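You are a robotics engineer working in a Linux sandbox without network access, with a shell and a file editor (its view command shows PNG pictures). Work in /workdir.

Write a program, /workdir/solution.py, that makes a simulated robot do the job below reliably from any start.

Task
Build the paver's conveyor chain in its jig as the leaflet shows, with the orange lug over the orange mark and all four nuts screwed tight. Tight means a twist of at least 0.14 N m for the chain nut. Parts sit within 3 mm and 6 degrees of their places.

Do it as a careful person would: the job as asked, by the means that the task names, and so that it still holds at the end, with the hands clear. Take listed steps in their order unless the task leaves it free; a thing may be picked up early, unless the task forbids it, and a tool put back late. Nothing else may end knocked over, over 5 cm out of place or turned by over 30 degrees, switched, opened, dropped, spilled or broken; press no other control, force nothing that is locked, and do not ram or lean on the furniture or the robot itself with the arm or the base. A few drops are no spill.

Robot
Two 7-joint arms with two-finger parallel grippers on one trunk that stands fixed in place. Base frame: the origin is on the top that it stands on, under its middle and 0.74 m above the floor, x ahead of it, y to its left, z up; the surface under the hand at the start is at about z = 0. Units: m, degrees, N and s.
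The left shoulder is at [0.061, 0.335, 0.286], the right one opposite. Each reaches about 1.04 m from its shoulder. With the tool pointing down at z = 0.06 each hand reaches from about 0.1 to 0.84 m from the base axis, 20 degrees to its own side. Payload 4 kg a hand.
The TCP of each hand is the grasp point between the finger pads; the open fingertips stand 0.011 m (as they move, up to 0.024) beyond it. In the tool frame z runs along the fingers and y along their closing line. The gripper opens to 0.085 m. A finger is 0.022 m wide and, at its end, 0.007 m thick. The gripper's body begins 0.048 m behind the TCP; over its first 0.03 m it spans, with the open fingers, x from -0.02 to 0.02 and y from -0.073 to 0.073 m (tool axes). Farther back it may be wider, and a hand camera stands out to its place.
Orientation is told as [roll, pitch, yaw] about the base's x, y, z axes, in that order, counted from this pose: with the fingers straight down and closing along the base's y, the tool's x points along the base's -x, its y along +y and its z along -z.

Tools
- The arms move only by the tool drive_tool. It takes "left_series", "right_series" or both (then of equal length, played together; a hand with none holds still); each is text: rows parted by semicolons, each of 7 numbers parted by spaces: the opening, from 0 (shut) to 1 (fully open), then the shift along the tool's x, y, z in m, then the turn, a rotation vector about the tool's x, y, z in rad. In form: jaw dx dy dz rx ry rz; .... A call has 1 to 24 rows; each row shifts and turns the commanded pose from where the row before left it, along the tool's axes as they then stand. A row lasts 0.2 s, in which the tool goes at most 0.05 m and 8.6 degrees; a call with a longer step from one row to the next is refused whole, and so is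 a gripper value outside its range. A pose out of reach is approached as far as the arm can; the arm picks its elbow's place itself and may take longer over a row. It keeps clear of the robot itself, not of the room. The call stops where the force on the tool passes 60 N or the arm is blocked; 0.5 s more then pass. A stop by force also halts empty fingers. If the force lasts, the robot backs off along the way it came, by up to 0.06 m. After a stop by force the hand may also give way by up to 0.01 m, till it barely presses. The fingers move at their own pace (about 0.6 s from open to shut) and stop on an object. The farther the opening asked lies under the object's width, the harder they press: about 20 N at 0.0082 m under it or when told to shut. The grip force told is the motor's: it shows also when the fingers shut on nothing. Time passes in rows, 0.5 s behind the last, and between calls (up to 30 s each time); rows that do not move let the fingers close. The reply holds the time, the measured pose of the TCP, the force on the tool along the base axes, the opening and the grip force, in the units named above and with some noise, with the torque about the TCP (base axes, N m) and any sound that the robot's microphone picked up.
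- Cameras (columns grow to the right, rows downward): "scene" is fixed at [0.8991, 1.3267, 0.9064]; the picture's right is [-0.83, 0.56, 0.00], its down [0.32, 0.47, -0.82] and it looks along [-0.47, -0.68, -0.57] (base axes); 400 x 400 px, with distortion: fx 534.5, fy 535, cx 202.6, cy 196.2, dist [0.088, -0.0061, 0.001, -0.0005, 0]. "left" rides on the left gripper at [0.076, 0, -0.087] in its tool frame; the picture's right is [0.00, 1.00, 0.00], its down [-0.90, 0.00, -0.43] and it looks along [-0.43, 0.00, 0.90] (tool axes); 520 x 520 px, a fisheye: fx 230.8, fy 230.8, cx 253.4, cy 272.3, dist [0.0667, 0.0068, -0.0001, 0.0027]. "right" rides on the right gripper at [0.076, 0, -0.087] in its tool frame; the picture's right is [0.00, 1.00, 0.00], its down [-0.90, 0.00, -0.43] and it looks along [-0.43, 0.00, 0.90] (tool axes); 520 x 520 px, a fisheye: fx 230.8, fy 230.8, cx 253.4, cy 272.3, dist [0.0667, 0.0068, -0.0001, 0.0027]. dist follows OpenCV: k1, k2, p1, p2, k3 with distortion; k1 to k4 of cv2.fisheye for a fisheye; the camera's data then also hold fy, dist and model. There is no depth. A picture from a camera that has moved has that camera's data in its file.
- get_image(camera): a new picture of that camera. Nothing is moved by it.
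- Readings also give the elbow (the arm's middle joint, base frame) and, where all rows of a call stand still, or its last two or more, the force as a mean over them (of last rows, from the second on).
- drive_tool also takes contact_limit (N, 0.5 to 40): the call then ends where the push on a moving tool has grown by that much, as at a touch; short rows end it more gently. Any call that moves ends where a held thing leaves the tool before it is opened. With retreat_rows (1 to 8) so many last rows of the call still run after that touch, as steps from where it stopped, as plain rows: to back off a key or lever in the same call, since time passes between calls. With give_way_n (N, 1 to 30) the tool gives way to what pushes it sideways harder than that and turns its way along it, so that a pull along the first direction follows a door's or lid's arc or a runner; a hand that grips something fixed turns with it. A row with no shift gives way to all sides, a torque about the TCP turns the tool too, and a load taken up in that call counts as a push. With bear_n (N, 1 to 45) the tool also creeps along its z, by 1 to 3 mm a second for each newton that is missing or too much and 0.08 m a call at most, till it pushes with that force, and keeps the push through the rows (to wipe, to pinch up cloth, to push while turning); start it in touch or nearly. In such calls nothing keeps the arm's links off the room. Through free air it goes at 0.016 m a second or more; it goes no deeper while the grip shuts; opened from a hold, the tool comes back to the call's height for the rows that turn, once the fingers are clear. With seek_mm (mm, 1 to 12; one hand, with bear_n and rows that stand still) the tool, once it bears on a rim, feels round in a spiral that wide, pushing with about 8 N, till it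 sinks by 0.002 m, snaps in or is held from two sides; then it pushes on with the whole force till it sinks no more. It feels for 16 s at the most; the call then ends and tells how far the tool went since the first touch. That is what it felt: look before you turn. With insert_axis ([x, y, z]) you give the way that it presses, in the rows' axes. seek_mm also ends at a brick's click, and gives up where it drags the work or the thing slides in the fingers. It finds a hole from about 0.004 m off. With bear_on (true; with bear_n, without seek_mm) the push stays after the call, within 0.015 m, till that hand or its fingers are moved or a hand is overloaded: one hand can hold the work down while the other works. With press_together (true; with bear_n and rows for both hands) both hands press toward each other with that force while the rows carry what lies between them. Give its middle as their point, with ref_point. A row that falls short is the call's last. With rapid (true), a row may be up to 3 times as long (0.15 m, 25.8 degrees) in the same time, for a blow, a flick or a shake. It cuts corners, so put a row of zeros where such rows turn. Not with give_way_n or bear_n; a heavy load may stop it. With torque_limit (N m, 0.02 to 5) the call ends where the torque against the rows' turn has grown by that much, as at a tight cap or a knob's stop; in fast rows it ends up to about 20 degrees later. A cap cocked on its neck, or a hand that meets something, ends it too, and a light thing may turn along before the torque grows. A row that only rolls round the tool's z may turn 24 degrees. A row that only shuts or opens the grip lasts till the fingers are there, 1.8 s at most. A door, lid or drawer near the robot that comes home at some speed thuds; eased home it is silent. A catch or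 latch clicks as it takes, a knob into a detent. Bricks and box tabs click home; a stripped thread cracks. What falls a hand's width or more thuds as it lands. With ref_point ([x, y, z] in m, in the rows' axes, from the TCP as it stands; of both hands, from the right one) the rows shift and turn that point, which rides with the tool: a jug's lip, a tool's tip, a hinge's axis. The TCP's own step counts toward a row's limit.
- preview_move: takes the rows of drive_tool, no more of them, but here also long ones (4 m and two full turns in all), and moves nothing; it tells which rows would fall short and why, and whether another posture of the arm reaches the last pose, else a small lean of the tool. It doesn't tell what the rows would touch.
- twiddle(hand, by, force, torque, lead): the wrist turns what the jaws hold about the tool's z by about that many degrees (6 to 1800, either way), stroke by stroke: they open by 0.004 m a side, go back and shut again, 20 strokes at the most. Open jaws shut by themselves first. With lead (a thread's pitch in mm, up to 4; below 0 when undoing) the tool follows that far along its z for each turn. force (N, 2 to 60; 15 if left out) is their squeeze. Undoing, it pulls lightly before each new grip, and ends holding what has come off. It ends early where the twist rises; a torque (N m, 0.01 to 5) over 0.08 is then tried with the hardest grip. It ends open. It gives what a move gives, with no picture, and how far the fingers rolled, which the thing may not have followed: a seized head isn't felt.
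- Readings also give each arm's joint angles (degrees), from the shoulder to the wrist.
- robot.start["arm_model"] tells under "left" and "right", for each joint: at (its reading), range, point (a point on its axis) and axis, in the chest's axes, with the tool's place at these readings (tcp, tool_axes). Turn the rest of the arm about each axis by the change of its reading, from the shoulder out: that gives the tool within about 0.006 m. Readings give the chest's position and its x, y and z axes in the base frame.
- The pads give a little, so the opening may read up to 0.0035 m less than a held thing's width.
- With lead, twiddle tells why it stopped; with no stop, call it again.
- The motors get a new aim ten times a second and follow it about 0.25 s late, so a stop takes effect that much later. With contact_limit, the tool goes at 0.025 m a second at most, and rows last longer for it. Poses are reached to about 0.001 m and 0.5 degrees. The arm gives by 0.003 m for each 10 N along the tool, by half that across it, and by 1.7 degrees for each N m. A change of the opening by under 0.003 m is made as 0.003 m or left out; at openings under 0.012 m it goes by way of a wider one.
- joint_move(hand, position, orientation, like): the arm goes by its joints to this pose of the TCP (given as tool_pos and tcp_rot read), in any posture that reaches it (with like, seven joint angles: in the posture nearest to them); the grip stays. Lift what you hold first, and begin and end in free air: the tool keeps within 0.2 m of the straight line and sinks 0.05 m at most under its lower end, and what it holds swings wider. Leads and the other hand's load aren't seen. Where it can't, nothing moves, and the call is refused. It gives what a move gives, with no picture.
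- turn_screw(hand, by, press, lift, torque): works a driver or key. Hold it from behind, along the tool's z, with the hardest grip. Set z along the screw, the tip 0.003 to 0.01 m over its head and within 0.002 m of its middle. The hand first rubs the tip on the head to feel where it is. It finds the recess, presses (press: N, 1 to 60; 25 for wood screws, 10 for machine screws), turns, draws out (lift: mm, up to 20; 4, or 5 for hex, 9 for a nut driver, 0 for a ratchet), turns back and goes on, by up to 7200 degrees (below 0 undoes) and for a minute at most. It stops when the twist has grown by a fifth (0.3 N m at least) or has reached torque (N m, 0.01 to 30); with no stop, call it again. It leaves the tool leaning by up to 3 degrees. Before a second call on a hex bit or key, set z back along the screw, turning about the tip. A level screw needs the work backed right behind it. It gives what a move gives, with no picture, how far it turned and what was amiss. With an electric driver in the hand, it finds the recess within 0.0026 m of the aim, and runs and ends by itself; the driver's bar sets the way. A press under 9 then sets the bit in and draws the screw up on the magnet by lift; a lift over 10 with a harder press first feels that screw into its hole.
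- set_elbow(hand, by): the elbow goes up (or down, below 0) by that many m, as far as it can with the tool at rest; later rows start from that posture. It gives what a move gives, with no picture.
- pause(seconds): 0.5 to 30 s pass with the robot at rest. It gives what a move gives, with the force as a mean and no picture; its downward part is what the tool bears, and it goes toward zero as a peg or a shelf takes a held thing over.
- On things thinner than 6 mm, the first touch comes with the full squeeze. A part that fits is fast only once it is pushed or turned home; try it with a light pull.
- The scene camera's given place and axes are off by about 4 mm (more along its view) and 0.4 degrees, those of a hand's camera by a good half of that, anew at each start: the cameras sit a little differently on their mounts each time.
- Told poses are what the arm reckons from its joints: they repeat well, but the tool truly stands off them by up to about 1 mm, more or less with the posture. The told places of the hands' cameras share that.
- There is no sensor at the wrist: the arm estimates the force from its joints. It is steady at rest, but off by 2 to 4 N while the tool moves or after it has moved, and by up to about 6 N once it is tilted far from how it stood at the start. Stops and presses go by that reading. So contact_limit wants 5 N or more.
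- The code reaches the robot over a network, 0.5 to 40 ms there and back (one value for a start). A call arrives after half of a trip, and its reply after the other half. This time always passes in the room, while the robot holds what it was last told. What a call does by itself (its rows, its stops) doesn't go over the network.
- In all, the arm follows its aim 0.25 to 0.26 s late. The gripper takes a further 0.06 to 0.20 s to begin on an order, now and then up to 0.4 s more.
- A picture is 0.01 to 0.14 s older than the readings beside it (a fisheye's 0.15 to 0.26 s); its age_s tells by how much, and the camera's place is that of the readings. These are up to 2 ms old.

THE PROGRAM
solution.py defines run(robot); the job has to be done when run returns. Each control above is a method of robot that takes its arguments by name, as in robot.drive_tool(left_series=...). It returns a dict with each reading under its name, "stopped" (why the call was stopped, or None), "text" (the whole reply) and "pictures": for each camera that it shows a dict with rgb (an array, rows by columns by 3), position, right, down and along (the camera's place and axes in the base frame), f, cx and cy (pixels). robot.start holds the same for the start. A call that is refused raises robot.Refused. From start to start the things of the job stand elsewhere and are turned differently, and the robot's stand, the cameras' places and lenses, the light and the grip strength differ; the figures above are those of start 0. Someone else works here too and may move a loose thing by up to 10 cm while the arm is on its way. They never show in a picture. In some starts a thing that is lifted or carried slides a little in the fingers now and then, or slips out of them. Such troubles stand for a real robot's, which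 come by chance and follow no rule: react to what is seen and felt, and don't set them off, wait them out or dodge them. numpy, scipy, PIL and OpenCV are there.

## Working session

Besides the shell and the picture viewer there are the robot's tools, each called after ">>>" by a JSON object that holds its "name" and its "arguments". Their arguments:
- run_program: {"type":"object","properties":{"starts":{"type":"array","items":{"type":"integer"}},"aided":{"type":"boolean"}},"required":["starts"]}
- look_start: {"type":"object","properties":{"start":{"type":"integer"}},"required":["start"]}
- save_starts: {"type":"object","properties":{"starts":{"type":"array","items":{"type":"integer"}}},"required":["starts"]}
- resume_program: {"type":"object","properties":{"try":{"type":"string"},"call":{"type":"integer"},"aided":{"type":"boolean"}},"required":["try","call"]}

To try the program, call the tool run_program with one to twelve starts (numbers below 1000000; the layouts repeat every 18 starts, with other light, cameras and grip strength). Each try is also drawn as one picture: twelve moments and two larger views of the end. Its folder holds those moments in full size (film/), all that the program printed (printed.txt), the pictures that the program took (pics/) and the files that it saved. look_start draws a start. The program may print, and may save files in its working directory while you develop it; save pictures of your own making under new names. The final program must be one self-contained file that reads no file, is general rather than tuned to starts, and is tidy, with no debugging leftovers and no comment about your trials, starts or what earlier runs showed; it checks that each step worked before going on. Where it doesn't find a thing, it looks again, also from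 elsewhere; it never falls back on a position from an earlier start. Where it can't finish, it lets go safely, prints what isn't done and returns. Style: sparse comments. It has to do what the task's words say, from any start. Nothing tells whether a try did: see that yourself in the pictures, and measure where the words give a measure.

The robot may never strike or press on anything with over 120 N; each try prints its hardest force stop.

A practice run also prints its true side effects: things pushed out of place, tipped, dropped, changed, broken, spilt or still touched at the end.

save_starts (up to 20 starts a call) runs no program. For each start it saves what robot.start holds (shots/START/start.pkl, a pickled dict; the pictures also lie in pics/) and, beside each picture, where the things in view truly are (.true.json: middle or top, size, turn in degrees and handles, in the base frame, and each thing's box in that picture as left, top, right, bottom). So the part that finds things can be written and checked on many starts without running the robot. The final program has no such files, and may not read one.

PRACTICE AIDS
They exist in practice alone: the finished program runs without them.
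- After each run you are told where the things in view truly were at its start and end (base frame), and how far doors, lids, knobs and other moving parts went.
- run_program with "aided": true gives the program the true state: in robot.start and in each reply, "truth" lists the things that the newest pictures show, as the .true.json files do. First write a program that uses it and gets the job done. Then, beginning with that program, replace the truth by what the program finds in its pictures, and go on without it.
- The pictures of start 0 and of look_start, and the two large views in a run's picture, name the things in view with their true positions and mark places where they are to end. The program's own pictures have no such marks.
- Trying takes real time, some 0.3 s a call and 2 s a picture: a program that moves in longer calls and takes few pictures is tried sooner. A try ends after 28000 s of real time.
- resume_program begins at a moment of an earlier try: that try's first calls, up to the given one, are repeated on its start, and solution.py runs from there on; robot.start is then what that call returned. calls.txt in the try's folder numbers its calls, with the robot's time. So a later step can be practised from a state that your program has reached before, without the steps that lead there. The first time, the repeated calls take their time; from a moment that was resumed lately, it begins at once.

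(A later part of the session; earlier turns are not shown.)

>>> {"name": "run_program", "arguments": {"starts": [76,77,78,79,80,81,82,83,84,85,86,87]}}

```text
start 76: the program ran to its end; ended at 1417 s after 573 calls; force stops 0; side effects: none; picture: runs/020_start76/film.png
truly, at the start (base frame, m): pin link middle [0.51, 0.259, 0.032], turned -139.0 degrees; pin link middle [0.528, 0.531, 0.032], turned 107.0 degrees; bushed link middle [0.261, 0.417, 0.019], turned -45.0 degrees; inner side bar middle [0.231, 0.288, 0.016], turned -45.0 degrees; bushed link middle [0.386, 0.446, 0.019], turned -39.0 degrees; inner side bar middle [0.184, 0.241, 0.016], turned -45.0 degrees; bushed link middle [0.358, 0.559, 0.019], turned -138.0 degrees; inner side bar middle [0.138, 0.195, 0.016], turned -45.0 degrees; chain roller middle [0.146, 0.064, 0.013], turned -170.0 degrees; chain roller middle [0.18, -0.194, 0.013], turned 123.0 degrees; chain roller middle [0.314, -0.061, 0.013], turned -15.0 degrees; chain roller middle [0.183, -0.022, 0.013], turned 42.0 degrees; chain roller middle [0.14, -0.083, 0.013], turned -44.0 degrees; chain roller middle [0.316, 0.047, 0.013], turned 180.0 degrees; outer side bar middle [0.091, 0.148, 0.016], turned -45.0 degrees; slat lug bar middle [0.037, 0.093, 0.016], turned -45.0 degrees
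truly, at the end (base frame, m): pin link middle [0.304, 0.171, 0.042], turned -135.0 degrees; pin link middle [0.395, 0.261, 0.042], turned 45.0 degrees; bushed link middle [0.26, 0.126, 0.035], turned -134.0 degrees; inner side bar middle [0.439, 0.306, 0.05], turned 45.0 degrees; bushed link middle [0.439, 0.305, 0.035], turned 45.0 degrees; inner side bar middle [0.26, 0.127, 0.05], turned 45.0 degrees; bushed link middle [0.35, 0.216, 0.035], turned -135.0 degrees; inner side bar middle [0.35, 0.216, 0.05], turned 45.0 degrees; chain roller middle [0.327, 0.193, 0.035], turned -32.0 degrees; chain roller middle [0.416, 0.283, 0.035], turned -118.0 degrees; chain roller middle [0.237, 0.103, 0.035], turned -11.0 degrees; chain roller middle [0.462, 0.328, 0.035], turned 159.0 degrees; chain roller middle [0.283, 0.149, 0.035], turned -122.0 degrees; outer side bar middle [0.305, 0.171, 0.057], turned -135.0 degrees; slat lug bar middle [0.387, 0.268, 0.057], turned -135.0 degrees; chain nut middle [0.282, 0.149, 0.065], turned 149.0 degrees
Trying again: the bushed link is not in the fingers.
The chain is built and its nuts are tight.

start 77: the program ran to its end; ended at 2198 s after 1396 calls; force stops 0; side effects: none; picture: runs/020_start77/film.png
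truly, at the start (base frame, m): pin link middle [0.295, 0.349, 0.032], turned -61.0 degrees; pin link middle [0.572, 0.463, 0.032], turned 120.0 degrees; bushed link middle [0.426, 0.495, 0.019], turned 53.0 degrees; inner side bar middle [0.231, 0.288, 0.016], turned -45.0 degrees; bushed link middle [0.299, 0.49, 0.019], turned 14.0 degrees; inner side bar middle [0.187, 0.244, 0.016], turned -44.0 degrees; bushed link middle [0.408, 0.661, 0.019], turned 60.0 degrees; inner side bar middle [0.138, 0.195, 0.016], turned -45.0 degrees; chain roller middle [0.262, -0.084, 0.013], turned 6.0 degrees; chain roller middle [0.257, 0.012, 0.013], turned 113.0 degrees; chain roller middle [0.166, -0.074, 0.013], turned 75.0 degrees; chain roller middle [0.321, -0.132, 0.013], turned 3.0 degrees; chain roller middle [0.158, 0.041, 0.013], turned -112.0 degrees; chain roller middle [0.029, 0.235, 0.013], turned -21.0 degrees; outer side bar middle [0.091, 0.148, 0.016], turned -45.0 degrees; slat lug bar middle [0.037, 0.093, 0.016], turned -45.0 degrees
truly, at the end (base frame, m): pin link middle [0.306, 0.171, 0.042], turned -135.0 degrees; pin link middle [0.396, 0.261, 0.042], turned 45.0 degrees; bushed link middle [0.261, 0.126, 0.035], turned 45.0 degrees; inner side bar middle [0.231, 0.288, 0.016], turned -45.0 degrees; bushed link middle [0.44, 0.306, 0.035], turned 45.0 degrees; inner side bar middle [0.187, 0.244, 0.016], turned -44.0 degrees; bushed link middle [0.351, 0.216, 0.035], turned 45.0 degrees; inner side bar middle [0.138, 0.195, 0.016], turned -45.0 degrees; chain roller middle [0.374, 0.239, 0.035], turned 109.0 degrees; chain roller middle [0.463, 0.328, 0.035], turned -145.0 degrees; chain roller middle [0.417, 0.283, 0.035], turned -167.0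 degrees; chain roller middle [0.284, 0.149, 0.035], turned 135.0 degrees; chain roller middle [0.329, 0.194, 0.035], turned -5.0 degrees; chain roller middle [0.327, -0.339, 0.016], turned 39.0 degrees; outer side bar middle [0.091, 0.148, 0.016], turned -45.0 degrees; slat lug bar middle [0.037, 0.093, 0.016], turned -45.0 degrees
Trying again: lifting the roller was stopped (stopped in row 3 (left hand): the held thing left the tool; the commanded pose is now the measured one).
Trying again: there is no way to the roller.
Trying again: there is no way to the roller.
Trying again: there is no way to the roller.
Trying again: the left arm was stopped on its way: stopped in row 19 (left hand): the held thing left the tool; the commanded pose is now the measured one.
Trying again: the roller can't be taken as it seems to lie.
Trying again: the roller can't be taken as it seems to lie.
Trying again: the roller can't be taken as it seems to lie.
Trying again: the roller can't be taken as it seems to lie.
Trying again: the roller has moved.
Not done: a roller is not to be found. Still to be fitted: roller, inner bar, inner bar, inner bar, outer bar, lug bar, nut, nut, nut, nut.

start 78: the program ran to its end; ended at 1721 s after 757 calls; force stops 0; side effects: none; picture: runs/020_start78/film.png
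truly, at the start (base frame, m): pin link middle [0.471, 0.487, 0.032], turned 124.0 degrees; pin link middle [0.572, 0.548, 0.032], turned 179.0 degrees; bushed link middle [0.34, 0.422, 0.019], turned 19.0 degrees; inner side bar middle [0.231, 0.288, 0.016], turned -45.0 degrees; bushed link middle [0.207, 0.443, 0.019], turned -144.0 degrees; inner side bar middle [0.194, 0.233, 0.016], turned -46.0 degrees; bushed link middle [0.378, 0.581, 0.019], turned -77.0 degrees; inner side bar middle [0.138, 0.195, 0.016], turned -45.0 degrees; chain roller middle [0.429, 0.171, 0.013], turned 155.0 degrees; chain roller middle [0.3, 0.021, 0.013], turned -12.0 degrees; chain roller middle [0.22, -0.142, 0.013], turned -131.0 degrees; chain roller middle [-0.069, 0.152, 0.013], turned 119.0 degrees; chain roller middle [0.186, 0.01, 0.013], turned -13.0 degrees; chain roller middle [0.402, 0.12, 0.013], turned -134.0 degrees; outer side bar middle [0.091, 0.148, 0.016], turned -45.0 degrees; slat lug bar middle [0.037, 0.093, 0.016], turned -45.0 degrees
truly, at the end (base frame, m): pin link middle [0.394, 0.261, 0.042], turned 45.0 degrees; pin link middle [0.304, 0.171, 0.042], turned 45.0 degrees; bushed link middle [0.35, 0.216, 0.035], turned 45.0 degrees; inner side bar middle [0.35, 0.216, 0.05], turned 45.0 degrees; bushed link middle [0.26, 0.126, 0.035], turned -135.0 degrees; inner side bar middle [0.44, 0.305, 0.05], turned 45.0 degrees; bushed link middle [0.44, 0.305, 0.035], turned -135.0 degrees; inner side bar middle [0.26, 0.126, 0.05], turned 45.0 degrees; chain roller middle [0.327, 0.194, 0.035], turned -145.0 degrees; chain roller middle [0.282, 0.148, 0.035], turned 127.0 degrees; chain roller middle [0.237, 0.104, 0.035], turned 28.0 degrees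; chain roller middle [0.462, 0.328, 0.035], turned 104.0 degrees; chain roller middle [0.372, 0.238, 0.035], turned -103.0 degrees; outer side bar middle [0.305, 0.171, 0.057], turned -135.0 degrees; slat lug bar middle [0.387, 0.268, 0.057], turned -135.0 degrees; chain nut middle [0.282, 0.148, 0.065], turned -27.0 degrees
Trying again: lifting the roller was stopped (stopped in row 3 (left hand): the held thing left the tool; the commanded pose is now the measured one).
Trying again: lifting the roller was stopped (stopped in row 3 (left hand): the held thing left the tool; the commanded pose is now the measured one).
Trying again: the left arm was stopped on its way: stopped in row 9 (left hand): the held thing left the tool; the commanded pose is now the measured one.
Trying again: the roller may not have gone home.
Trying again: there is no way to the roller.
Trying again: there is no way to the roller.
Trying again: the outer bar may not have gone home.
Trying again: the nut may not have gone home.
Trying again: the nut has slid in the fingers.
The chain is built and its nuts are tight.

start 79: the program ran to its end; ended at 1498 s after 628 calls; force stops 0; side effects: none; picture: runs/020_start79/film.png
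truly, at the start (base frame, m): pin link middle [0.364, 0.583, 0.032], turned 71.0 degrees; pin link middle [0.616, 0.519, 0.032], turned -33.0 degrees; bushed link middle [0.252, 0.401, 0.019], turned 117.0 degrees; inner side bar middle [0.246, 0.301, 0.016], turned -46.0 degrees; bushed link middle [0.379, 0.437, 0.019], turned -41.0 degrees; inner side bar middle [0.185, 0.241, 0.016], turned -45.0 degrees; bushed link middle [0.569, 0.372, 0.019], turned -53.0 degrees; inner side bar middle [0.138, 0.194, 0.016], turned -45.0 degrees; chain roller middle [0.344, 0.311, 0.013], turned -80.0 degrees; chain roller middle [0.028, -0.084, 0.013], turned 53.0 degrees; chain roller middle [0.318, 0.071, 0.013], turned -16.0 degrees; chain roller middle [0.314, -0.114, 0.013], turned 12.0 degrees; chain roller middle [0.243, -0.02, 0.013], turned -127.0 degrees; chain roller middle [0.389, 0.127, 0.013], turned -93.0 degrees; outer side bar middle [0.091, 0.148, 0.016], turned -45.0 degrees; slat lug bar middle [0.037, 0.093, 0.016], turned -45.0 degrees
truly, at the end (base frame, m): pin link middle [0.395, 0.261, 0.042], turned 44.0 degrees; pin link middle [0.305, 0.171, 0.042], turned -135.0 degrees; bushed link middle [0.26, 0.126, 0.035], turned 45.0 degrees; inner side bar middle [0.44, 0.305, 0.05], turned 46.0 degrees; bushed link middle [0.44, 0.305, 0.035], turned 45.0 degrees; inner side bar middle [0.261, 0.126, 0.05], turned 45.0 degrees; bushed link middle [0.35, 0.216, 0.035], turned 46.0 degrees; inner side bar middle [0.351, 0.216, 0.05], turned 46.0 degrees; chain roller middle [0.462, 0.328, 0.035], turned 7.0 degrees; chain roller middle [0.237, 0.104, 0.035], turned 23.0 degrees; chain roller middle [0.373, 0.238, 0.035], turned 76.0 degrees;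 chain roller middle [0.283, 0.148, 0.035], turned 143.0 degrees; chain roller middle [0.417, 0.282, 0.035], turned -21.0 degrees; chain roller middle [0.328, 0.193, 0.035], turned -14.0 degrees; outer side bar middle [0.305, 0.171, 0.057], turned -135.0 degrees; slat lug bar middle [0.387, 0.268, 0.057], turned -136.0 degrees
Trying again: lifting the pin link was stopped (stopped in row 3 (left hand): the held thing left the tool; the commanded pose is now the measured one).
Trying again: lifting the inner bar was stopped (stopped in row 3 (left hand): the held thing left the tool; the commanded pose is now the measured one).
The chain is built and its nuts are tight.

start 80: the program ran to its end; ended at 1436 s after 577 calls; force stops 0; side effects: none; picture: runs/020_start80/film.png
truly, at the start (base frame, m): pin link middle [0.568, 0.323, 0.032], turned -128.0 degrees; pin link middle [0.526, 0.504, 0.032], turned -54.0 degrees; bushed link middle [0.421, 0.609, 0.019], turned -78.0 degrees; inner side bar middle [0.231, 0.288, 0.016], turned -45.0 degrees; bushed link middle [0.317, 0.348, 0.019], turned 46.0 degrees; inner side bar middle [0.175, 0.234, 0.016], turned -45.0 degrees; bushed link middle [0.244, 0.513, 0.019], turned 42.0 degrees; inner side bar middle [0.138, 0.195, 0.016], turned -45.0 degrees; chain roller middle [0.152, 0.356, 0.013], turned 96.0 degrees; chain roller middle [0.292, 0.002, 0.013], turned -106.0 degrees; chain roller middle [0.169, -0.083, 0.013], turned 112.0 degrees; chain roller middle [0.167, 0.025, 0.013], turned 110.0 degrees; chain roller middle [0.375, -0.127, 0.013], turned -138.0 degrees; chain roller middle [0.093, -0.009, 0.013], turned 47.0 degrees; outer side bar middle [0.107, 0.148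, 0.016], turned -44.0 degrees; slat lug bar middle [0.037, 0.093, 0.016], turned -45.0 degrees
truly, at the end (base frame, m): pin link middle [0.305, 0.171, 0.042], turned -135.0 degrees; pin link middle [0.395, 0.261, 0.042], turned -136.0 degrees; bushed link middle [0.35, 0.216, 0.035], turned -135.0 degrees; inner side bar middle [0.44, 0.306, 0.05], turned 46.0 degrees; bushed link middle [0.26, 0.126, 0.035], turned 45.0 degrees; inner side bar middle [0.35, 0.216, 0.05], turned 45.0 degrees; bushed link middle [0.439, 0.305, 0.035], turned 45.0 degrees; inner side bar middle [0.26, 0.127, 0.05], turned 45.0 degrees; chain roller middle [0.283, 0.149, 0.035], turned 173.0 degrees; chain roller middle [0.417, 0.283, 0.035], turned -3.0 degrees; chain roller middle [0.462, 0.328, 0.035], turned -129.0 degrees; chain roller middle [0.327, 0.194, 0.035], turned -7.0 degrees; chain roller middle [0.238, 0.104, 0.035], turned 90.0 degrees; outer side bar middle [0.305, 0.171, 0.057], turned -135.0 degrees; slat lug bar middle [0.387, 0.268, 0.057], turned -135.0 degrees; chain nut middle [0.372, 0.238, 0.065], turned -121.0 degrees
Trying again: something is in the way of the roller.
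The chain is built and its nuts are tight.

start 81: the program ran to its end; ended at 1418 s after 573 calls; force stops 0; side effects: none; picture: runs/020_start81/film.png
truly, at the start (base frame, m): pin link middle [0.359, 0.593, 0.032], turned -148.0 degrees; pin link middle [0.63, 0.584, 0.032], turned 69.0 degrees; bushed link middle [0.29, 0.414, 0.019], turned -109.0 degrees; inner side bar middle [0.219, 0.292, 0.016], turned -46.0 degrees; bushed link middle [0.711, 0.397, 0.019], turned 83.0 degrees; inner side bar middle [0.185, 0.241, 0.016], turned -45.0 degrees; bushed link middle [0.408, 0.454, 0.019], turned -36.0 degrees; inner side bar middle [0.138, 0.194, 0.016], turned -45.0 degrees; chain roller middle [0.184, 0.451, 0.013], turned 154.0 degrees; chain roller middle [0.18, 0.009, 0.013], turned 175.0 degrees; chain roller middle [0.166, -0.085, 0.013], turned -18.0 degrees; chain roller middle [0.08, -0.097, 0.013], turned -2.0 degrees; chain roller middle [0.283, -0.049, 0.013], turned 168.0 degrees; chain roller middle [0.355, -0.18, 0.013], turned 125.0 degrees; outer side bar middle [0.094, 0.152, 0.016], turned -44.0 degrees; slat lug bar middle [0.037, 0.093, 0.016], turned -45.0 degrees
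truly, at the end (base frame, m): pin link middle [0.305, 0.171, 0.042], turned 44.0 degrees; pin link middle [0.395, 0.261, 0.042], turned 44.0 degrees; bushed link middle [0.26, 0.126, 0.035], turned -135.0 degrees; inner side bar middle [0.35, 0.215, 0.05], turned 46.0 degrees; bushed link middle [0.44, 0.305, 0.035], turned 45.0 degrees; inner side bar middle [0.26, 0.126, 0.05], turned 45.0 degrees; bushed link middle [0.35, 0.215, 0.035], turned 46.0 degrees; inner side bar middle [0.44, 0.305, 0.05], turned 45.0 degrees; chain roller middle [0.237, 0.103, 0.035], turned 3.0 degrees; chain roller middle [0.372, 0.238, 0.035], turned -68.0 degrees; chain roller middle [0.462, 0.328, 0.035], turned 99.0 degrees; chain roller middle [0.328, 0.193, 0.035], turned 133.0 degrees; chain roller middle [0.417, 0.283, 0.035], turned -92.0 degrees; chain roller middle [0.283, 0.149, 0.035], turned -102.0 degrees; outer side bar middle [0.305, 0.171, 0.057], turned -136.0 degrees; slat lug bar middle [0.387, 0.268, 0.057], turned -135.0 degrees
The chain is built and its nuts are tight.

start 82: the program ran to its end; ended at 1435 s after 586 calls; force stops 0; side effects: none; picture: runs/020_start82/film.png
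truly, at the start (base frame, m): pin link middle [0.573, 0.576, 0.032], turned -98.0 degrees; pin link middle [0.607, 0.437, 0.032], turned -99.0 degrees; bushed link middle [0.253, 0.471, 0.019], turned -122.0 degrees; inner side bar middle [0.225, 0.283, 0.016], turned -44.0 degrees; bushed link middle [0.326, 0.402, 0.019], turned -104.0 degrees; inner side bar middle [0.184, 0.241, 0.016], turned -45.0 degrees; bushed link middle [0.433, 0.492, 0.019], turned -34.0 degrees; inner side bar middle [0.138, 0.195, 0.016], turned -45.0 degrees; chain roller middle [0.209, -0.05, 0.013], turned -104.0 degrees; chain roller middle [0.319, 0.053, 0.013], turned 37.0 degrees; chain roller middle [0.049, 0.228, 0.013], turned -50.0 degrees; chain roller middle [0.162, 0.04, 0.013], turned 43.0 degrees; chain roller middle [0.276, -0.083, 0.013], turned 132.0 degrees; chain roller middle [0.084, -0.082, 0.013], turned -36.0 degrees; outer side bar middle [0.091, 0.148, 0.016], turned -45.0 degrees; slat lug bar middle [0.036, 0.094, 0.016], turned -47.0 degrees
truly, at the end (base frame, m): pin link middle [0.305, 0.171, 0.042], turned -135.0 degrees; pin link middle [0.395, 0.261, 0.042], turned -135.0 degrees; bushed link middle [0.26, 0.126, 0.035], turned 45.0 degrees; inner side bar middle [0.44, 0.305, 0.05], turned 45.0 degrees; bushed link middle [0.439, 0.305, 0.035], turned -135.0 degrees; inner side bar middle [0.261, 0.126, 0.05], turned 45.0 degrees; bushed link middle [0.35, 0.216, 0.035], turned 45.0 degrees; inner side bar middle [0.35, 0.216, 0.05], turned 45.0 degrees; chain roller middle [0.372, 0.238, 0.035], turned 17.0 degrees; chain roller middle [0.417, 0.283, 0.035], turned 130.0 degrees; chain roller middle [0.238, 0.104, 0.035], turned 39.0 degrees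; chain roller middle [0.328, 0.193, 0.035], turned 165.0 degrees; chain roller middle [0.461, 0.328, 0.035], turned -120.0 degrees; chain roller middle [0.283, 0.148, 0.035], turned 115.0 degrees; outer side bar middle [0.305, 0.171, 0.057], turned -135.0 degrees; slat lug bar middle [0.387, 0.269, 0.057], turned -135.0 degrees
Trying again: the pin link has moved.
Trying again: lifting the nut was stopped (stopped in row 3 (left hand): the held thing left the tool; the commanded pose is now the measured one).
The chain is built and its nuts are tight.

start 83: the program ran to its end; ended at 1392 s after 556 calls; force stops 0; side effects: none; picture: runs/020_start83/film.png
truly, at the start (base frame, m): pin link middle [0.483, 0.563, 0.032], turned -44.0 degrees; pin link middle [0.276, 0.466, 0.032], turned -140.0 degrees; bushed link middle [0.656, 0.314, 0.019], turned 86.0 degrees; inner side bar middle [0.231, 0.288, 0.016], turned -45.0 degrees; bushed link middle [0.303, 0.362, 0.019], turned -67.0 degrees; inner side bar middle [0.184, 0.241, 0.016], turned -45.0 degrees; bushed link middle [0.589, 0.595, 0.019], turned -176.0 degrees; inner side bar middle [0.138, 0.195, 0.016], turned -45.0 degrees; chain roller middle [0.377, 0.109, 0.013], turned -106.0 degrees; chain roller middle [0.241, -0.099, 0.013], turned -46.0 degrees; chain roller middle [0.129, -0.074, 0.013], turned -131.0 degrees; chain roller middle [0.213, -0.038, 0.013], turned 36.0 degrees; chain roller middle [0.471, 0.173, 0.013], turned 75.0 degrees; chain roller middle [0.287, -0.019, 0.013], turned -138.0 degrees; outer side bar middle [0.091, 0.148, 0.016], turned -45.0 degrees; slat lug bar middle [0.037, 0.093, 0.016], turned -45.0 degrees
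truly, at the end (base frame, m): pin link middle [0.395, 0.26, 0.042], turned -135.0 degrees; pin link middle [0.305, 0.171, 0.042], turned -134.0 degrees; bushed link middle [0.44, 0.305, 0.035], turned 46.0 degrees; inner side bar middle [0.44, 0.305, 0.05], turned 46.0 degrees; bushed link middle [0.26, 0.126, 0.035], turned 44.0 degrees; inner side bar middle [0.261, 0.126, 0.05], turned 44.0 degrees; bushed link middle [0.35, 0.215, 0.035], turned -136.0 degrees; inner side bar middle [0.35, 0.215, 0.05], turned 44.0 degrees; chain roller middle [0.373, 0.237, 0.035], turned -35.0 degrees; chain roller middle [0.462, 0.327, 0.035], turned -10.0 degrees; chain roller middle [0.327, 0.193, 0.035], turned 140.0 degrees; chain roller middle [0.283, 0.148, 0.035], turned 132.0 degrees; chain roller middle [0.237, 0.103, 0.035], turned 163.0 degrees; outer side bar middle [0.305, 0.171, 0.057], turned -134.0 degrees; slat lug bar middle [0.387, 0.268, 0.057], turned -135.0 degrees; chain nut middle [0.327, 0.194, 0.065], turned 155.0 degrees
The chain is built and its nuts are tight.

start 84: the program ran to its end; ended at 1548 s after 660 calls; force stops 0; side effects: none; picture: runs/020_start84/film.png
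truly, at the start (base frame, m): pin link middle [0.543, 0.458, 0.032], turned 68.0 degrees; pin link middle [0.448, 0.666, 0.032], turned -126.0 degrees; bushed link middle [0.21, 0.427, 0.019], turned 18.0 degrees; inner side bar middle [0.231, 0.288, 0.016], turned -45.0 degrees; bushed link middle [0.479, 0.562, 0.019], turned 87.0 degrees; inner side bar middle [0.185, 0.241, 0.016], turned -45.0 degrees; bushed link middle [0.685, 0.317, 0.019], turned 44.0 degrees; inner side bar middle [0.131, 0.188, 0.016], turned -45.0 degrees; chain roller middle [0.326, 0.036, 0.013], turned 164.0 degrees; chain roller middle [0.202, -0.073, 0.013], turned -111.0 degrees; chain roller middle [0.417, 0.172, 0.013], turned -136.0 degrees; chain roller middle [0.257, -0.215, 0.013], turned -11.0 degrees; chain roller middle [0.408, 0.1, 0.013], turned -122.0 degrees; chain roller middle [0.063, -0.054, 0.013], turned 113.0 degrees; outer side bar middle [0.093, 0.15, 0.016], turned -45.0 degrees; slat lug bar middle [0.037, 0.093, 0.016], turned -45.0 degrees
truly, at the end (base frame, m): pin link middle [0.395, 0.261, 0.042], turned 44.0 degrees; pin link middle [0.305, 0.171, 0.042], turned -135.0 degrees; bushed link middle [0.26, 0.126, 0.035], turned -135.0 degrees; inner side bar middle [0.44, 0.305, 0.05], turned 46.0 degrees; bushed link middle [0.44, 0.305, 0.035], turned 45.0 degrees; inner side bar middle [0.35, 0.216, 0.05], turned 45.0 degrees; bushed link middle [0.35, 0.215, 0.035], turned 45.0 degrees; inner side bar middle [0.26, 0.126, 0.05], turned -135.0 degrees; chain roller middle [0.463, 0.328, 0.035], turned -104.0 degrees; chain roller middle [0.418, 0.283, 0.035], turned 6.0 degrees; chain roller middle [0.283, 0.148, 0.035], turned -49.0 degrees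; chain roller middle [0.328, 0.193, 0.035], turned 98.0 degrees; chain roller middle [0.372, 0.238, 0.035], turned -45.0 degrees; chain roller middle [0.238, 0.104, 0.035], turned 57.0 degrees; outer side bar middle [0.305, 0.171, 0.057], turned -135.0 degrees; slat lug bar middle [0.387, 0.268, 0.057], turned -135.0 degrees
Trying again: lifting the pin link was stopped (stopped in row 3 (left hand): the held thing left the tool; the commanded pose is now the measured one).
Trying again: the pin link has moved.
Trying again: lifting the bushed link was stopped (stopped in row 3 (left hand): the held thing left the tool; the commanded pose is now the measured one).
Trying again: reaching for the roller was stopped (it fell short).
Trying again: lifting the inner bar was stopped (stopped in row 3 (left hand): the held thing left the tool; the commanded pose is now the measured one).
The chain is built and its nuts are tight.

start 85: the program ran to its end; ended at 1480 s after 588 calls; force stops 0; side effects: none; picture: runs/020_start85/film.png
truly, at the start (base frame, m): pin link middle [0.502, 0.587, 0.032], turned 132.0 degrees; pin link middle [0.48, 0.189, 0.032], turned 39.0 degrees; bushed link middle [0.238, 0.422, 0.019], turned -171.0 degrees; inner side bar middle [0.231, 0.288, 0.016], turned -45.0 degrees; bushed link middle [0.603, 0.387, 0.019], turned -35.0 degrees; inner side bar middle [0.185, 0.241, 0.016], turned -45.0 degrees; bushed link middle [0.471, 0.48, 0.019], turned -10.0 degrees; inner side bar middle [0.135, 0.191, 0.016], turned -43.0 degrees; chain roller middle [0.201, 0.018, 0.013], turned -30.0 degrees; chain roller middle [-0.048, 0.145, 0.013], turned 3.0 degrees; chain roller middle [0.318, -0.044, 0.013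], turned -88.0 degrees; chain roller middle [0.133, 0.038, 0.013], turned -87.0 degrees; chain roller middle [0.293, 0.049, 0.013], turned 118.0 degrees; chain roller middle [0.178, -0.04, 0.013], turned -144.0 degrees; outer side bar middle [0.091, 0.148, 0.016], turned -45.0 degrees; slat lug bar middle [0.037, 0.093, 0.016], turned -45.0 degrees
truly, at the end (base frame, m): pin link middle [0.395, 0.26, 0.042], turned 45.0 degrees; pin link middle [0.305, 0.171, 0.042], turned 44.0 degrees; bushed link middle [0.26, 0.126, 0.035], turned -135.0 degrees; inner side bar middle [0.44, 0.305, 0.05], turned 46.0 degrees; bushed link middle [0.44, 0.305, 0.035], turned 45.0 degrees; inner side bar middle [0.261, 0.126, 0.05], turned 45.0 degrees; bushed link middle [0.35, 0.215, 0.035], turned 45.0 degrees; inner side bar middle [0.35, 0.215, 0.05], turned 45.0 degrees; chain roller middle [0.373, 0.238, 0.035], turned 117.0 degrees; chain roller middle [0.238, 0.104, 0.035], turned 1.0 degrees; chain roller middle [0.283, 0.148, 0.035], turned 91.0 degrees; chain roller middle [0.328, 0.193, 0.035], turned -27.0 degrees; chain roller middle [0.418, 0.283, 0.035], turned -155.0 degrees; chain roller middle [0.462, 0.328, 0.035], turned -25.0 degrees; outer side bar middle [0.305, 0.17, 0.057], turned -135.0 degrees; slat lug bar middle [0.387, 0.268, 0.057], turned -135.0 degrees
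Trying again: the lug bar is not in the fingers.
Trying again: something is in the way of the nut.
The chain is built and its nuts are tight.

start 86: the program ran to its end; ended at 1655 s after 714 calls; force stops 0; side effects: none; picture: runs/020_start86/film.png
truly, at the start (base frame, m): pin link middle [0.477, 0.447, 0.032], turned -51.0 degrees; pin link middle [0.718, 0.347, 0.032], turned -169.0 degrees; bushed link middle [0.391, 0.425, 0.019], turned -24.0 degrees; inner side bar middle [0.231, 0.288, 0.016], turned -45.0 degrees; bushed link middle [0.465, 0.634, 0.019], turned -103.0 degrees; inner side bar middle [0.192, 0.247, 0.016], turned -46.0 degrees; bushed link middle [0.184, 0.436, 0.019], turned 137.0 degrees; inner side bar middle [0.146, 0.188, 0.016], turned -44.0 degrees; chain roller middle [0.287, -0.107, 0.013], turned 102.0 degrees; chain roller middle [0.186, -0.026, 0.013], turned -79.0 degrees; chain roller middle [0.31, 0.032, 0.013], turned -153.0 degrees; chain roller middle [0.123, 0.039, 0.013], turned -76.0 degrees; chain roller middle [0.413, 0.126, 0.013], turned -28.0 degrees; chain roller middle [0.272, -0.027, 0.013], turned -90.0 degrees; outer side bar middle [0.091, 0.148, 0.016], turned -45.0 degrees; slat lug bar middle [0.037, 0.093, 0.016], turned -45.0 degrees
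truly, at the end (base frame, m): pin link middle [0.395, 0.26, 0.042], turned -135.0 degrees; pin link middle [0.305, 0.171, 0.042], turned 44.0 degrees; bushed link middle [0.439, 0.305, 0.035], turned 45.0 degrees; inner side bar middle [0.35, 0.215, 0.05], turned -135.0 degrees; bushed link middle [0.35, 0.215, 0.035], turned -135.0 degrees; inner side bar middle [0.26, 0.126, 0.05], turned -134.0 degrees; bushed link middle [0.26, 0.126, 0.035], turned -134.0 degrees; inner side bar middle [0.439, 0.305, 0.05], turned 45.0 degrees; chain roller middle [0.462, 0.328, 0.035], turned -151.0 degrees; chain roller middle [0.282, 0.149, 0.035], turned 43.0 degrees; chain roller middle [0.417, 0.283, 0.035], turned -61.0 degrees; chain roller middle [0.238, 0.103, 0.035], turned -104.0 degrees; chain roller middle [0.372, 0.238, 0.035], turned 43.0 degrees; chain roller middle [0.328, 0.193, 0.035], turned 19.0 degrees; outer side bar middle [0.305, 0.171, 0.057], turned 44.0 degrees; slat lug bar middle [0.387, 0.268, 0.057], turned -135.0 degrees
Trying again: the left arm was stopped on its way: stopped in row 3 (left hand): the held thing left the tool; the commanded pose is now the measured one.
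Trying again: the left arm was stopped on its way: stopped in row 6 (left hand): the held thing left the tool; the commanded pose is now the measured one.
Trying again: the left arm was stopped on its way: stopped in row 17 (left hand): the held thing left the tool; the commanded pose is now the measured one.
Trying again: the nut has slid in the fingers.
The chain is built and its nuts are tight.

start 87: the program ran to its end; ended at 1444 s after 592 calls; force stops 0; side effects: none; picture: runs/020_start87/film.png
truly, at the start (base frame, m): pin link middle [0.522, 0.419, 0.032], turned -80.0 degrees; pin link middle [0.474, 0.555, 0.032], turned 106.0 degrees; bushed link middle [0.203, 0.447, 0.019], turned -69.0 degrees; inner side bar middle [0.231, 0.288, 0.016], turned -45.0 degrees; bushed link middle [0.317, 0.409, 0.019], turned 54.0 degrees; inner side bar middle [0.182, 0.239, 0.016], turned -43.0 degrees; bushed link middle [0.633, 0.549, 0.019], turned 155.0 degrees; inner side bar middle [0.138, 0.195, 0.016], turned -45.0 degrees; chain roller middle [0.102, -0.094, 0.013], turned 105.0 degrees; chain roller middle [0.405, 0.131, 0.013], turned 71.0 degrees; chain roller middle [0.0, 0.185, 0.013], turned 97.0 degrees; chain roller middle [0.367, 0.058, 0.013], turned 175.0 degrees; chain roller middle [0.189, -0.018, 0.013], turned -37.0 degrees; chain roller middle [0.24, -0.076, 0.013], turned -64.0 degrees; outer side bar middle [0.091, 0.148, 0.016], turned -45.0 degrees; slat lug bar middle [0.037, 0.093, 0.016], turned -45.0 degrees
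truly, at the end (base frame, m): pin link middle [0.395, 0.26, 0.042], turned -135.0 degrees; pin link middle [0.305, 0.171, 0.042], turned 45.0 degrees; bushed link middle [0.26, 0.126, 0.035], turned -136.0 degrees; inner side bar middle [0.44, 0.305, 0.05], turned 46.0 degrees; bushed link middle [0.35, 0.216, 0.035], turned 45.0 degrees; inner side bar middle [0.261, 0.126, 0.05], turned 44.0 degrees; bushed link middle [0.44, 0.305, 0.035], turned -134.0 degrees; inner side bar middle [0.35, 0.216, 0.05], turned 45.0 degrees; chain roller middle [0.462, 0.328, 0.035], turned 157.0 degrees; chain roller middle [0.237, 0.103, 0.035], turned 34.0 degrees; chain roller middle [0.283, 0.148, 0.035], turned -114.0 degrees; chain roller middle [0.328, 0.193, 0.035], turned 42.0 degrees; outer side bar middle [0.305, 0.17, 0.057], turned -135.0 degrees; slat lug bar middle [0.387, 0.268, 0.057], turned -135.0 degrees; chain nut middle [0.417, 0.283, 0.065], turned 75.0 degrees; chain nut middle [0.283, 0.148, 0.065], turned -149.0 degrees
Trying again: the roller is not in the fingers.
The chain is built and its nuts are tight.
```

```bash
cd /workdir; grep -v "  fit \|drive\|jaws\|   look" runs/020_start77/dbg.txt | awk '/STEP 9 /{p=1} p' | cut -c1-190 | head -130
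```

```text
 394.5 STEP 9 roller -1.5 0.022 call 302
 394.5  plan left [ 320.77 -131.81    0.  ] tilt 0 cost 0.7 pitch 10 pinch 0  
 408.4    taken [-0.16  0.43  1.28] [-0.1   0.2   0.09]
 409.8   TROUBLE in fetch : lifting the roller was stopped (stopped in row 3 (left hand): the held thing left the tool; the commanded pose is now the measured one)
 410.9  HUNT roller [ 321.1 -134.6  118.8]
 410.9     NO WAY left [ 0.32 -0.13  0.15] [  0.53 -60.65   0.15  70.     0.    -0.  ]
 416.0     NO WAY left [ 0.32 -0.13  0.15] [  0.53 -60.65   0.15 180.     0.    -0.  ]
 426.0    stray roller [ 321.1 -134.6  118.8] [67, 68, 69] (array([ 322.15, -130.11,   -0.  ]), 'tilt 0', 'score 0.97')
 426.0  plan left [ 322.15 -130.11   -0.  ] tilt 0 cost 0.8 pitch 10 pinch 0  
 441.7    taken [ 0.05 -0.01  0.28] [-0.2   0.   -0.02]
 448.4    held [0.92 0.13 0.29] [-0.2   0.   -0.02]
 456.6 STEP 10 roller -2.5 0.022 call 346
 456.6  plan right [ 29.97 236.12   0.  ] tilt 0 cost 1.7 pitch 20 pinch 0  
 461.5     preview right hand would fall short: row 20 (row 20: the arm would meet the other arm; short by 0.043 m and 2.0 degrees; another posture of the arm reaches th
 461.5     preview right hand would fall short: row 20 (row 20: the arm would meet the other arm; short by 0.011 m and 0.0 degrees; another posture of the arm reaches th
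 461.5     preview right hand would fall short: row 20, 21, 22, 23 (row 20: the arm would meet the other arm; short by 0.006 m and 0.0 degrees; another posture of the ar
 461.5     preview right hand would fall short: row 21, 22, 23 (row 21: the arm would meet the other arm; short by 0.011 m and 1.0 degrees; another posture of the arm re
 461.5     preview right hand would fall short: row 20, 21, 22 (row 20: the arm would meet the other arm; short by 0.007 m and 1.0 degrees; another posture of the arm re
 461.5     preview right hand would fall short: row 12, 13 (row 12: the arm would meet the other arm; short by 0.053 m and 0.0 degrees; another posture of the arm reache
 461.5     preview right hand would fall short: row 18, 19, 20 (row 18: the arm would meet the other arm; short by 0.011 m and 1.0 degrees; another posture of the arm re
 461.5     preview right hand would fall short: row 12, 14, 15 (row 12: the arm would meet the other arm; short by 0.013 m and 0.0 degrees; another posture of the arm re
 461.5     preview right hand would fall short: row 12, 13, 14, 15 (row 12: the arm would meet the other arm; short by 0.013 m and 0.0 degrees; another posture of the ar
 461.5     preview right hand would fall short: row 11, 12, 13, 14 (row 11: the arm would meet the other arm; short by 0.015 m and 1.0 degrees; another posture of the ar
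 461.5     preview right hand would fall short: row 10, 12, 13 (row 10: the arm would meet the other arm; short by 0.009 m and 0.0 degrees; another posture of the arm re
 461.5     preview right hand would fall short: row 11, 12, 13, 14 (row 11: the arm would meet the other arm; short by 0.016 m and 1.0 degrees; another posture of the ar
 461.5     preview right hand would fall short: row 11, 12, 13, 14 (row 11: the arm would meet the other arm; short by 0.016 m and 1.0 degrees; another posture of the ar
 461.5     preview right hand would fall short: row 11, 12, 13, 14 (row 11: the arm would meet the other arm; short by 0.016 m and 1.0 degrees; another posture of the ar
 461.5     preview right hand would fall short: row 11, 12, 13, 14 (row 11: the arm would meet the other arm; short by 0.017 m and 1.0 degrees; another posture of the ar
 461.5     preview right hand would fall short: row 13, 14 (row 13: the arm would meet the other arm; short by 0.068 m and 8.0 degrees; another posture of the arm reache
 461.5     preview right hand would fall short: row 13, 14, 15 (row 13: the arm would meet the other arm; short by 0.026 m and 3.0 degrees; another posture of the arm re
 461.5     preview right hand would fall short: row 12, 13, 14 (row 12: the arm would meet the other arm; short by 0.023 m and 3.0 degrees; another posture of the arm re
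 461.5     preview right hand would fall short: row 12, 13, 14 (row 12: the arm would meet the other arm; short by 0.023 m and 3.0 degrees; another posture of the arm re
 461.5     preview right hand would fall short: row 12, 13, 14 (row 12: the arm would meet the other arm; short by 0.024 m and 3.0 degrees; another posture of the arm re
 461.5     preview right hand would fall short: row 12, 13, 14 (row 12: the arm would meet the other arm; short by 0.023 m and 3.0 degrees; another posture of the arm re
 461.5     preview right hand would fall short: row 12, 13, 14 (row 12: the arm would meet the other arm; short by 0.023 m and 3.0 degrees; another posture of the arm re
 461.5     preview right hand would fall short: row 12, 13, 14 (row 12: the arm would meet the other arm; short by 0.021 m and 3.0 degrees; another posture of the arm re
 461.5     preview right hand would fall short: row 12, 13, 14 (row 12: the arm would meet the other arm; short by 0.021 m and 3.0 degrees; another posture of the arm re
 461.5     preview right hand would fall short: row 12, 13, 14 (row 12: the arm would meet the other arm; short by 0.02 m and 2.0 degrees; another posture of the arm rea
 461.5     preview right hand would fall short: row 12, 13, 14 (row 12: the arm would meet the other arm; short by 0.02 m and 2.0 degrees; another posture of the arm rea
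 461.5     preview right hand would fall short: row 12, 13, 14 (row 12: the arm would meet the other arm; short by 0.018 m and 2.0 degrees; another posture of the arm re
 461.5     preview right hand would fall short: row 12, 13, 14 (row 12: the arm would meet the other arm; short by 0.018 m and 2.0 degrees; another posture of the arm re
 461.5     preview right hand would fall short: row 12, 13, 14 (row 12: the arm would meet the other arm; short by 0.017 m and 2.0 degrees; another posture of the arm re
 461.5     preview right hand would fall short: row 12, 13, 14 (row 12: the arm would meet the other arm; short by 0.017 m and 2.0 degrees; another posture of the arm re
 461.5     NO WAY right [0.03 0.23 0.11] [  0.47  86.76   0.11 214.39   0.2   -0.29]
 461.5   TROUBLE in fetch : there is no way to the roller
 461.5  plan right [ 29.97 236.12   0.  ] tilt 0 cost 1.8 pitch 20 pinch 0  
 461.5     preview right hand would fall short: row 22, 23 (row 22: the arm would meet the robot's body; short by 0.007 m and 1.0 degrees; no clear posture reaches the l
 461.5     NO WAY right [0.03 0.23 0.11] [ 0.49 84.27  0.11 51.88  0.27 -0.22]
 461.5   TROUBLE in fetch : there is no way to the roller
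 461.5  plan right [ 29.97 236.12   0.  ] tilt 0 cost 5.2 pitch 20 pinch 0  
 461.5     preview right hand would fall short: row 20 (row 20: the arm would meet the other arm; short by 0.043 m and 2.0 degrees; another posture of the arm reaches th
 461.5     preview right hand would fall short: row 20 (row 20: the arm would meet the other arm; short by 0.011 m and 0.0 degrees; another posture of the arm reaches th
 461.5     preview right hand would fall short: row 20, 21, 22, 23 (row 20: the arm would meet the other arm; short by 0.006 m and 0.0 degrees; another posture of the ar
 461.5     preview right hand would fall short: row 21, 22, 23 (row 21: the arm would meet the other arm; short by 0.011 m and 1.0 degrees; another posture of the arm re
 461.5     preview right hand would fall short: row 20, 21, 22 (row 20: the arm would meet the other arm; short by 0.007 m and 1.0 degrees; another posture of the arm re
 461.5     preview right hand would fall short: row 12, 13 (row 12: the arm would meet the other arm; short by 0.053 m and 0.0 degrees; another posture of the arm reache
 461.5     preview right hand would fall short: row 18, 19, 20 (row 18: the arm would meet the other arm; short by 0.011 m and 1.0 degrees; another posture of the arm re
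 461.5     preview right hand would fall short: row 12, 14, 15 (row 12: the arm would meet the other arm; short by 0.013 m and 0.0 degrees; another posture of the arm re
 461.5     preview right hand would fall short: row 12, 13, 14, 15 (row 12: the arm would meet the other arm; short by 0.013 m and 0.0 degrees; another posture of the ar
 461.5     preview right hand would fall short: row 11, 12, 13, 14 (row 11: the arm would meet the other arm; short by 0.015 m and 1.0 degrees; another posture of the ar
 461.5     preview right hand would fall short: row 10, 12, 13 (row 10: the arm would meet the other arm; short by 0.009 m and 0.0 degrees; another posture of the arm re
 461.5     preview right hand would fall short: row 11, 12, 13, 14 (row 11: the arm would meet the other arm; short by 0.016 m and 1.0 degrees; another posture of the ar
 461.5     preview right hand would fall short: row 11, 12, 13, 14 (row 11: the arm would meet the other arm; short by 0.016 m and 1.0 degrees; another posture of the ar
 461.5     preview right hand would fall short: row 11, 12, 13, 14 (row 11: the arm would meet the other arm; short by 0.016 m and 1.0 degrees; another posture of the ar
 461.5     preview right hand would fall short: row 11, 12, 13, 14 (row 11: the arm would meet the other arm; short by 0.017 m and 1.0 degrees; another posture of the ar
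 461.5     preview right hand would fall short: row 13, 14 (row 13: the arm would meet the other arm; short by 0.068 m and 8.0 degrees; another posture of the arm reache
 461.5     preview right hand would fall short: row 13, 14, 15 (row 13: the arm would meet the other arm; short by 0.026 m and 3.0 degrees; another posture of the arm re
 461.5     preview right hand would fall short: row 12, 13, 14 (row 12: the arm would meet the other arm; short by 0.023 m and 3.0 degrees; another posture of the arm re
 461.5     preview right hand would fall short: row 12, 13, 14 (row 12: the arm would meet the other arm; short by 0.023 m and 3.0 degrees; another posture of the arm re
 461.5     preview right hand would fall short: row 12, 13, 14 (row 12: the arm would meet the other arm; short by 0.024 m and 3.0 degrees; another posture of the arm re
 461.5     preview right hand would fall short: row 12, 13, 14 (row 12: the arm would meet the other arm; short by 0.023 m and 3.0 degrees; another posture of the arm re
 461.5     preview right hand would fall short: row 12, 13, 14 (row 12: the arm would meet the other arm; short by 0.023 m and 3.0 degrees; another posture of the arm re
 461.5     preview right hand would fall short: row 12, 13, 14 (row 12: the arm would meet the other arm; short by 0.021 m and 3.0 degrees; another posture of the arm re
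 461.5     preview right hand would fall short: row 12, 13, 14 (row 12: the arm would meet the other arm; short by 0.021 m and 3.0 degrees; another posture of the arm re
 461.5     preview right hand would fall short: row 12, 13, 14 (row 12: the arm would meet the other arm; short by 0.02 m and 2.0 degrees; another posture of the arm rea
 461.5     preview right hand would fall short: row 12, 13, 14 (row 12: the arm would meet the other arm; short by 0.02 m and 2.0 degrees; another posture of the arm rea
 461.5     preview right hand would fall short: row 12, 13, 14 (row 12: the arm would meet the other arm; short by 0.018 m and 2.0 degrees; another posture of the arm re
 461.5     preview right hand would fall short: row 12, 13, 14 (row 12: the arm would meet the other arm; short by 0.018 m and 2.0 degrees; another posture of the arm re
 461.5     preview right hand would fall short: row 12, 13, 14 (row 12: the arm would meet the other arm; short by 0.017 m and 2.0 degrees; another posture of the arm re
 461.5     preview right hand would fall short: row 12, 13, 14 (row 12: the arm would meet the other arm; short by 0.017 m and 2.0 degrees; another posture of the arm re
 461.5     NO WAY right [0.03 0.23 0.11] [  0.47  86.76   0.11 214.39   0.2   -0.29]
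 461.5   TROUBLE in fetch : there is no way to the roller
 461.5  plan left [ 29.97 236.12   0.  ] tilt 0 cost 5.4 pitch 30 pinch 0  STAGING
 510.6   TROUBLE in travel : the left arm was stopped on its way: stopped in row 19 (left hand): the held thing left the tool; the commanded pose is now the measured one
 511.8  HUNT roller [208.7 -83.7 336.2]
 526.2    stray roller [208.7 -83.7 336.2] [75, 76, 77] (array([ 234.36, -296.75,   28.93]), 'tilt 90', 'score 0.60')
 546.5    stray roller [208.7 -83.7 336.2] [78, 79, 80] (array([  7.56, -46.39,  28.93]), 'tilt 90', 'score 0.60')
 569.5    stray roller [ 116.37 -115.68    0.26] [81, 82, 83] (array([ 193.98, -302.98,   28.47]), 'tilt 55', 'score 0.63')
 589.1    stray roller [286.26  53.84   0.26] [84, 85, 86] (array([415.92,  48.1 ,  15.93]), 'tilt 90', 'score 0.56')
 603.5     preview right hand would fall short: row 19, 20 (row 19: the arm would meet the robot's body; short by 0.032 m and 4.0 degrees; no clear posture reaches the l
 603.5     NO WAY right [-0.06  0.06  0.15] [  0.41 107.09   0.15 290.     0.    -0.  ]
 603.5     preview right hand would fall short: row 16, 17 (row 16: the arm would meet the robot's body; short by 0.046 m and 6.0 degrees; no clear posture reaches the l
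 603.5     NO WAY right [-0.02  0.03  0.17] [  0.37 103.43   0.17 290.     0.    -0.  ]
 603.5     preview right hand would fall short: row 15 (row 15: the arm would meet the robot's body; short by 0.03 m and 4.0 degrees; no clear posture reaches the last p
 603.5     NO WAY right [ 0.01 -0.01  0.2 ] [  0.32  98.82   0.2  290.     0.    -0.  ]
 607.9     preview right hand would fall short: row 15 (row 15: the arm would meet the robot's body; short by 0.028 m and 3.0 degrees; no clear posture reaches the last 
 607.9     NO WAY right [-0.06  0.06  0.15] [  0.41 107.09   0.15 180.     0.    -0.  ]
 607.9     preview right hand would fall short: row 1, 2, 3, 5, 6, 7, 8, 9, 10, 11, 12, 13 (row 1: the arm would meet the robot's body; short by 0.006 m and 1.0 degrees;
 607.9     NO WAY right [-0.02  0.03  0.17] [  0.37 103.43   0.17 180.     0.    -0.  ]
 607.9     preview right hand would fall short: row 12, 13, 14 (row 12: the arm would meet the robot's body; short by 0.004 m and 4.0 degrees; no clear posture reaches t
 607.9     NO WAY right [ 0.01 -0.01  0.2 ] [  0.32  98.82   0.2  180.     0.    -0.  ]
 614.0     preview right hand would fall short: row 23, 24 (row 23: the arm would meet the robot's body; short by 0.027 m and 2.0 degrees; no clear posture reaches the l
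 614.0     NO WAY right [-0.06  0.06  0.15] [  0.41 107.09   0.15  70.     0.    -0.  ]
 614.0     preview right hand would fall short: row 2, 3, 4, 5, 6, 7, 8, 9, 10, 11, 12, 13 (row 2: the arm would meet the robot's body; short by 0.022 m and 6.0 degrees;
 614.0     NO WAY right [-0.02  0.03  0.17] [  0.37 103.43   0.17  70.     0.    -0.  ]
 614.0     preview right hand would fall short: row 4, 5, 6, 7, 8, 9, 10, 11, 12, 13 (row 4: the arm would meet the robot's body; short by 0.005 m and 8.0 degrees; no cl
 614.0     NO WAY right [ 0.01 -0.01  0.2 ] [ 0.32 98.82  0.2  70.    0.   -0.  ]
 619.6    stray roller [-60.22  61.29   0.26] [87, 88, 89] (array([-19.3 , -27.83,  15.93]), 'tilt 90', 'score 0.81')
 619.6   TROUBLE in choose : the roller can't be taken as it seems to lie
 619.6  HUNT roller [-19.3  -27.83  15.93]
 619.6     preview right hand would fall short: row 2, 3 (row 2: the arm would meet the robot's body; short by 0.022 m and 3.0 degrees; no clear posture reaches the last
 619.6     NO WAY right [-0.02 -0.03  0.15] [  0.31 104.72   0.15  70.     0.    -0.  ]
 637.1     preview right hand would fall short: row 5, 6, 7, 8, 9, 10, 11, 12, 13, 14, 15, 16, 17 (row 5: the arm would meet the robot's body; short by 0.002 m and 8.0 d
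 637.1     NO WAY right [-0.02 -0.03  0.15] [  0.31 104.72   0.15 180.     0.    -0.  ]
 637.1     preview right hand would fall short: row 3, 4, 5, 6, 7, 8, 9, 10, 11, 12, 13, 14 (row 3: the arm would meet the robot's body; short by 0.0 m and 3.0 degrees; 
 637.1     NO WAY right [ 0.02 -0.06  0.17] [  0.27  99.39   0.17 180.     0.    -0.  ]
 641.8     preview right hand would fall short: row 6, 7, 8, 9, 10, 11, 12, 13, 14 (row 6: the arm would meet the robot's body; short by 0.004 m and 8.0 degrees; no clea
 641.8     NO WAY right [-0.02 -0.03  0.15] [  0.31 104.72   0.15 290.     0.    -0.  ]
 641.8     preview right hand would fall short: row 9, 10, 11, 12, 13, 14, 15 (row 9: the arm would meet the robot's body; short by 0.002 m and 8.0 degrees; no clear pos
 641.8     NO WAY right [ 0.02 -0.06  0.17] [  0.27  99.39   0.17 290.     0.    -0.  ]
 647.7    stray roller [-19.3  -27.83  15.93] [90, 91, 92] (array([-19.23, -21.06,  15.93]), 'tilt 90', 'score 0.76')
 647.7     preview right hand would fall short: row 2, 3, 4, 5 (row 2: the arm would meet the robot's body; short by 0.005 m and 2.0 degrees; no clear posture reaches th
 647.7     NO WAY right [-0.02 -0.03  0.15] [  0.31 104.72   0.15 240.     0.    -0.  ]
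 647.7     preview right hand would fall short: row 5, 6 (row 5: the arm would meet the robot's body; short by 0.004 m and 4.0 degrees; no clear posture reaches the last
 647.7     NO WAY right [ 0.02 -0.06  0.17] [  0.27  99.39   0.17 240.     0.    -0.  ]
 660.2     preview right hand would fall short: row 2, 3, 4, 5, 6, 7, 8, 9, 10, 11, 12, 13 (row 2: the arm would meet the robot's body; short by 0.004 m and 6.0 degrees;
 660.2     NO WAY right [-0.02 -0.03  0.15] [  0.31 104.72   0.15 130.     0.    -0.  ]
 660.2     preview right hand would fall short: row 14, 15, 16 (row 14: the arm would meet the robot's body; short by 0.017 m and 5.0 degrees; no clear posture reaches t
 660.2     NO WAY right [ 0.02 -0.06  0.17] [  0.27  99.39   0.17 130.     0.    -0.  ]
 665.1     preview right hand would fall short: row 7, 8, 9, 10, 11 (row 7: the arm would meet the robot's body; short by 0.008 m and 7.0 degrees; no clear posture reach
```

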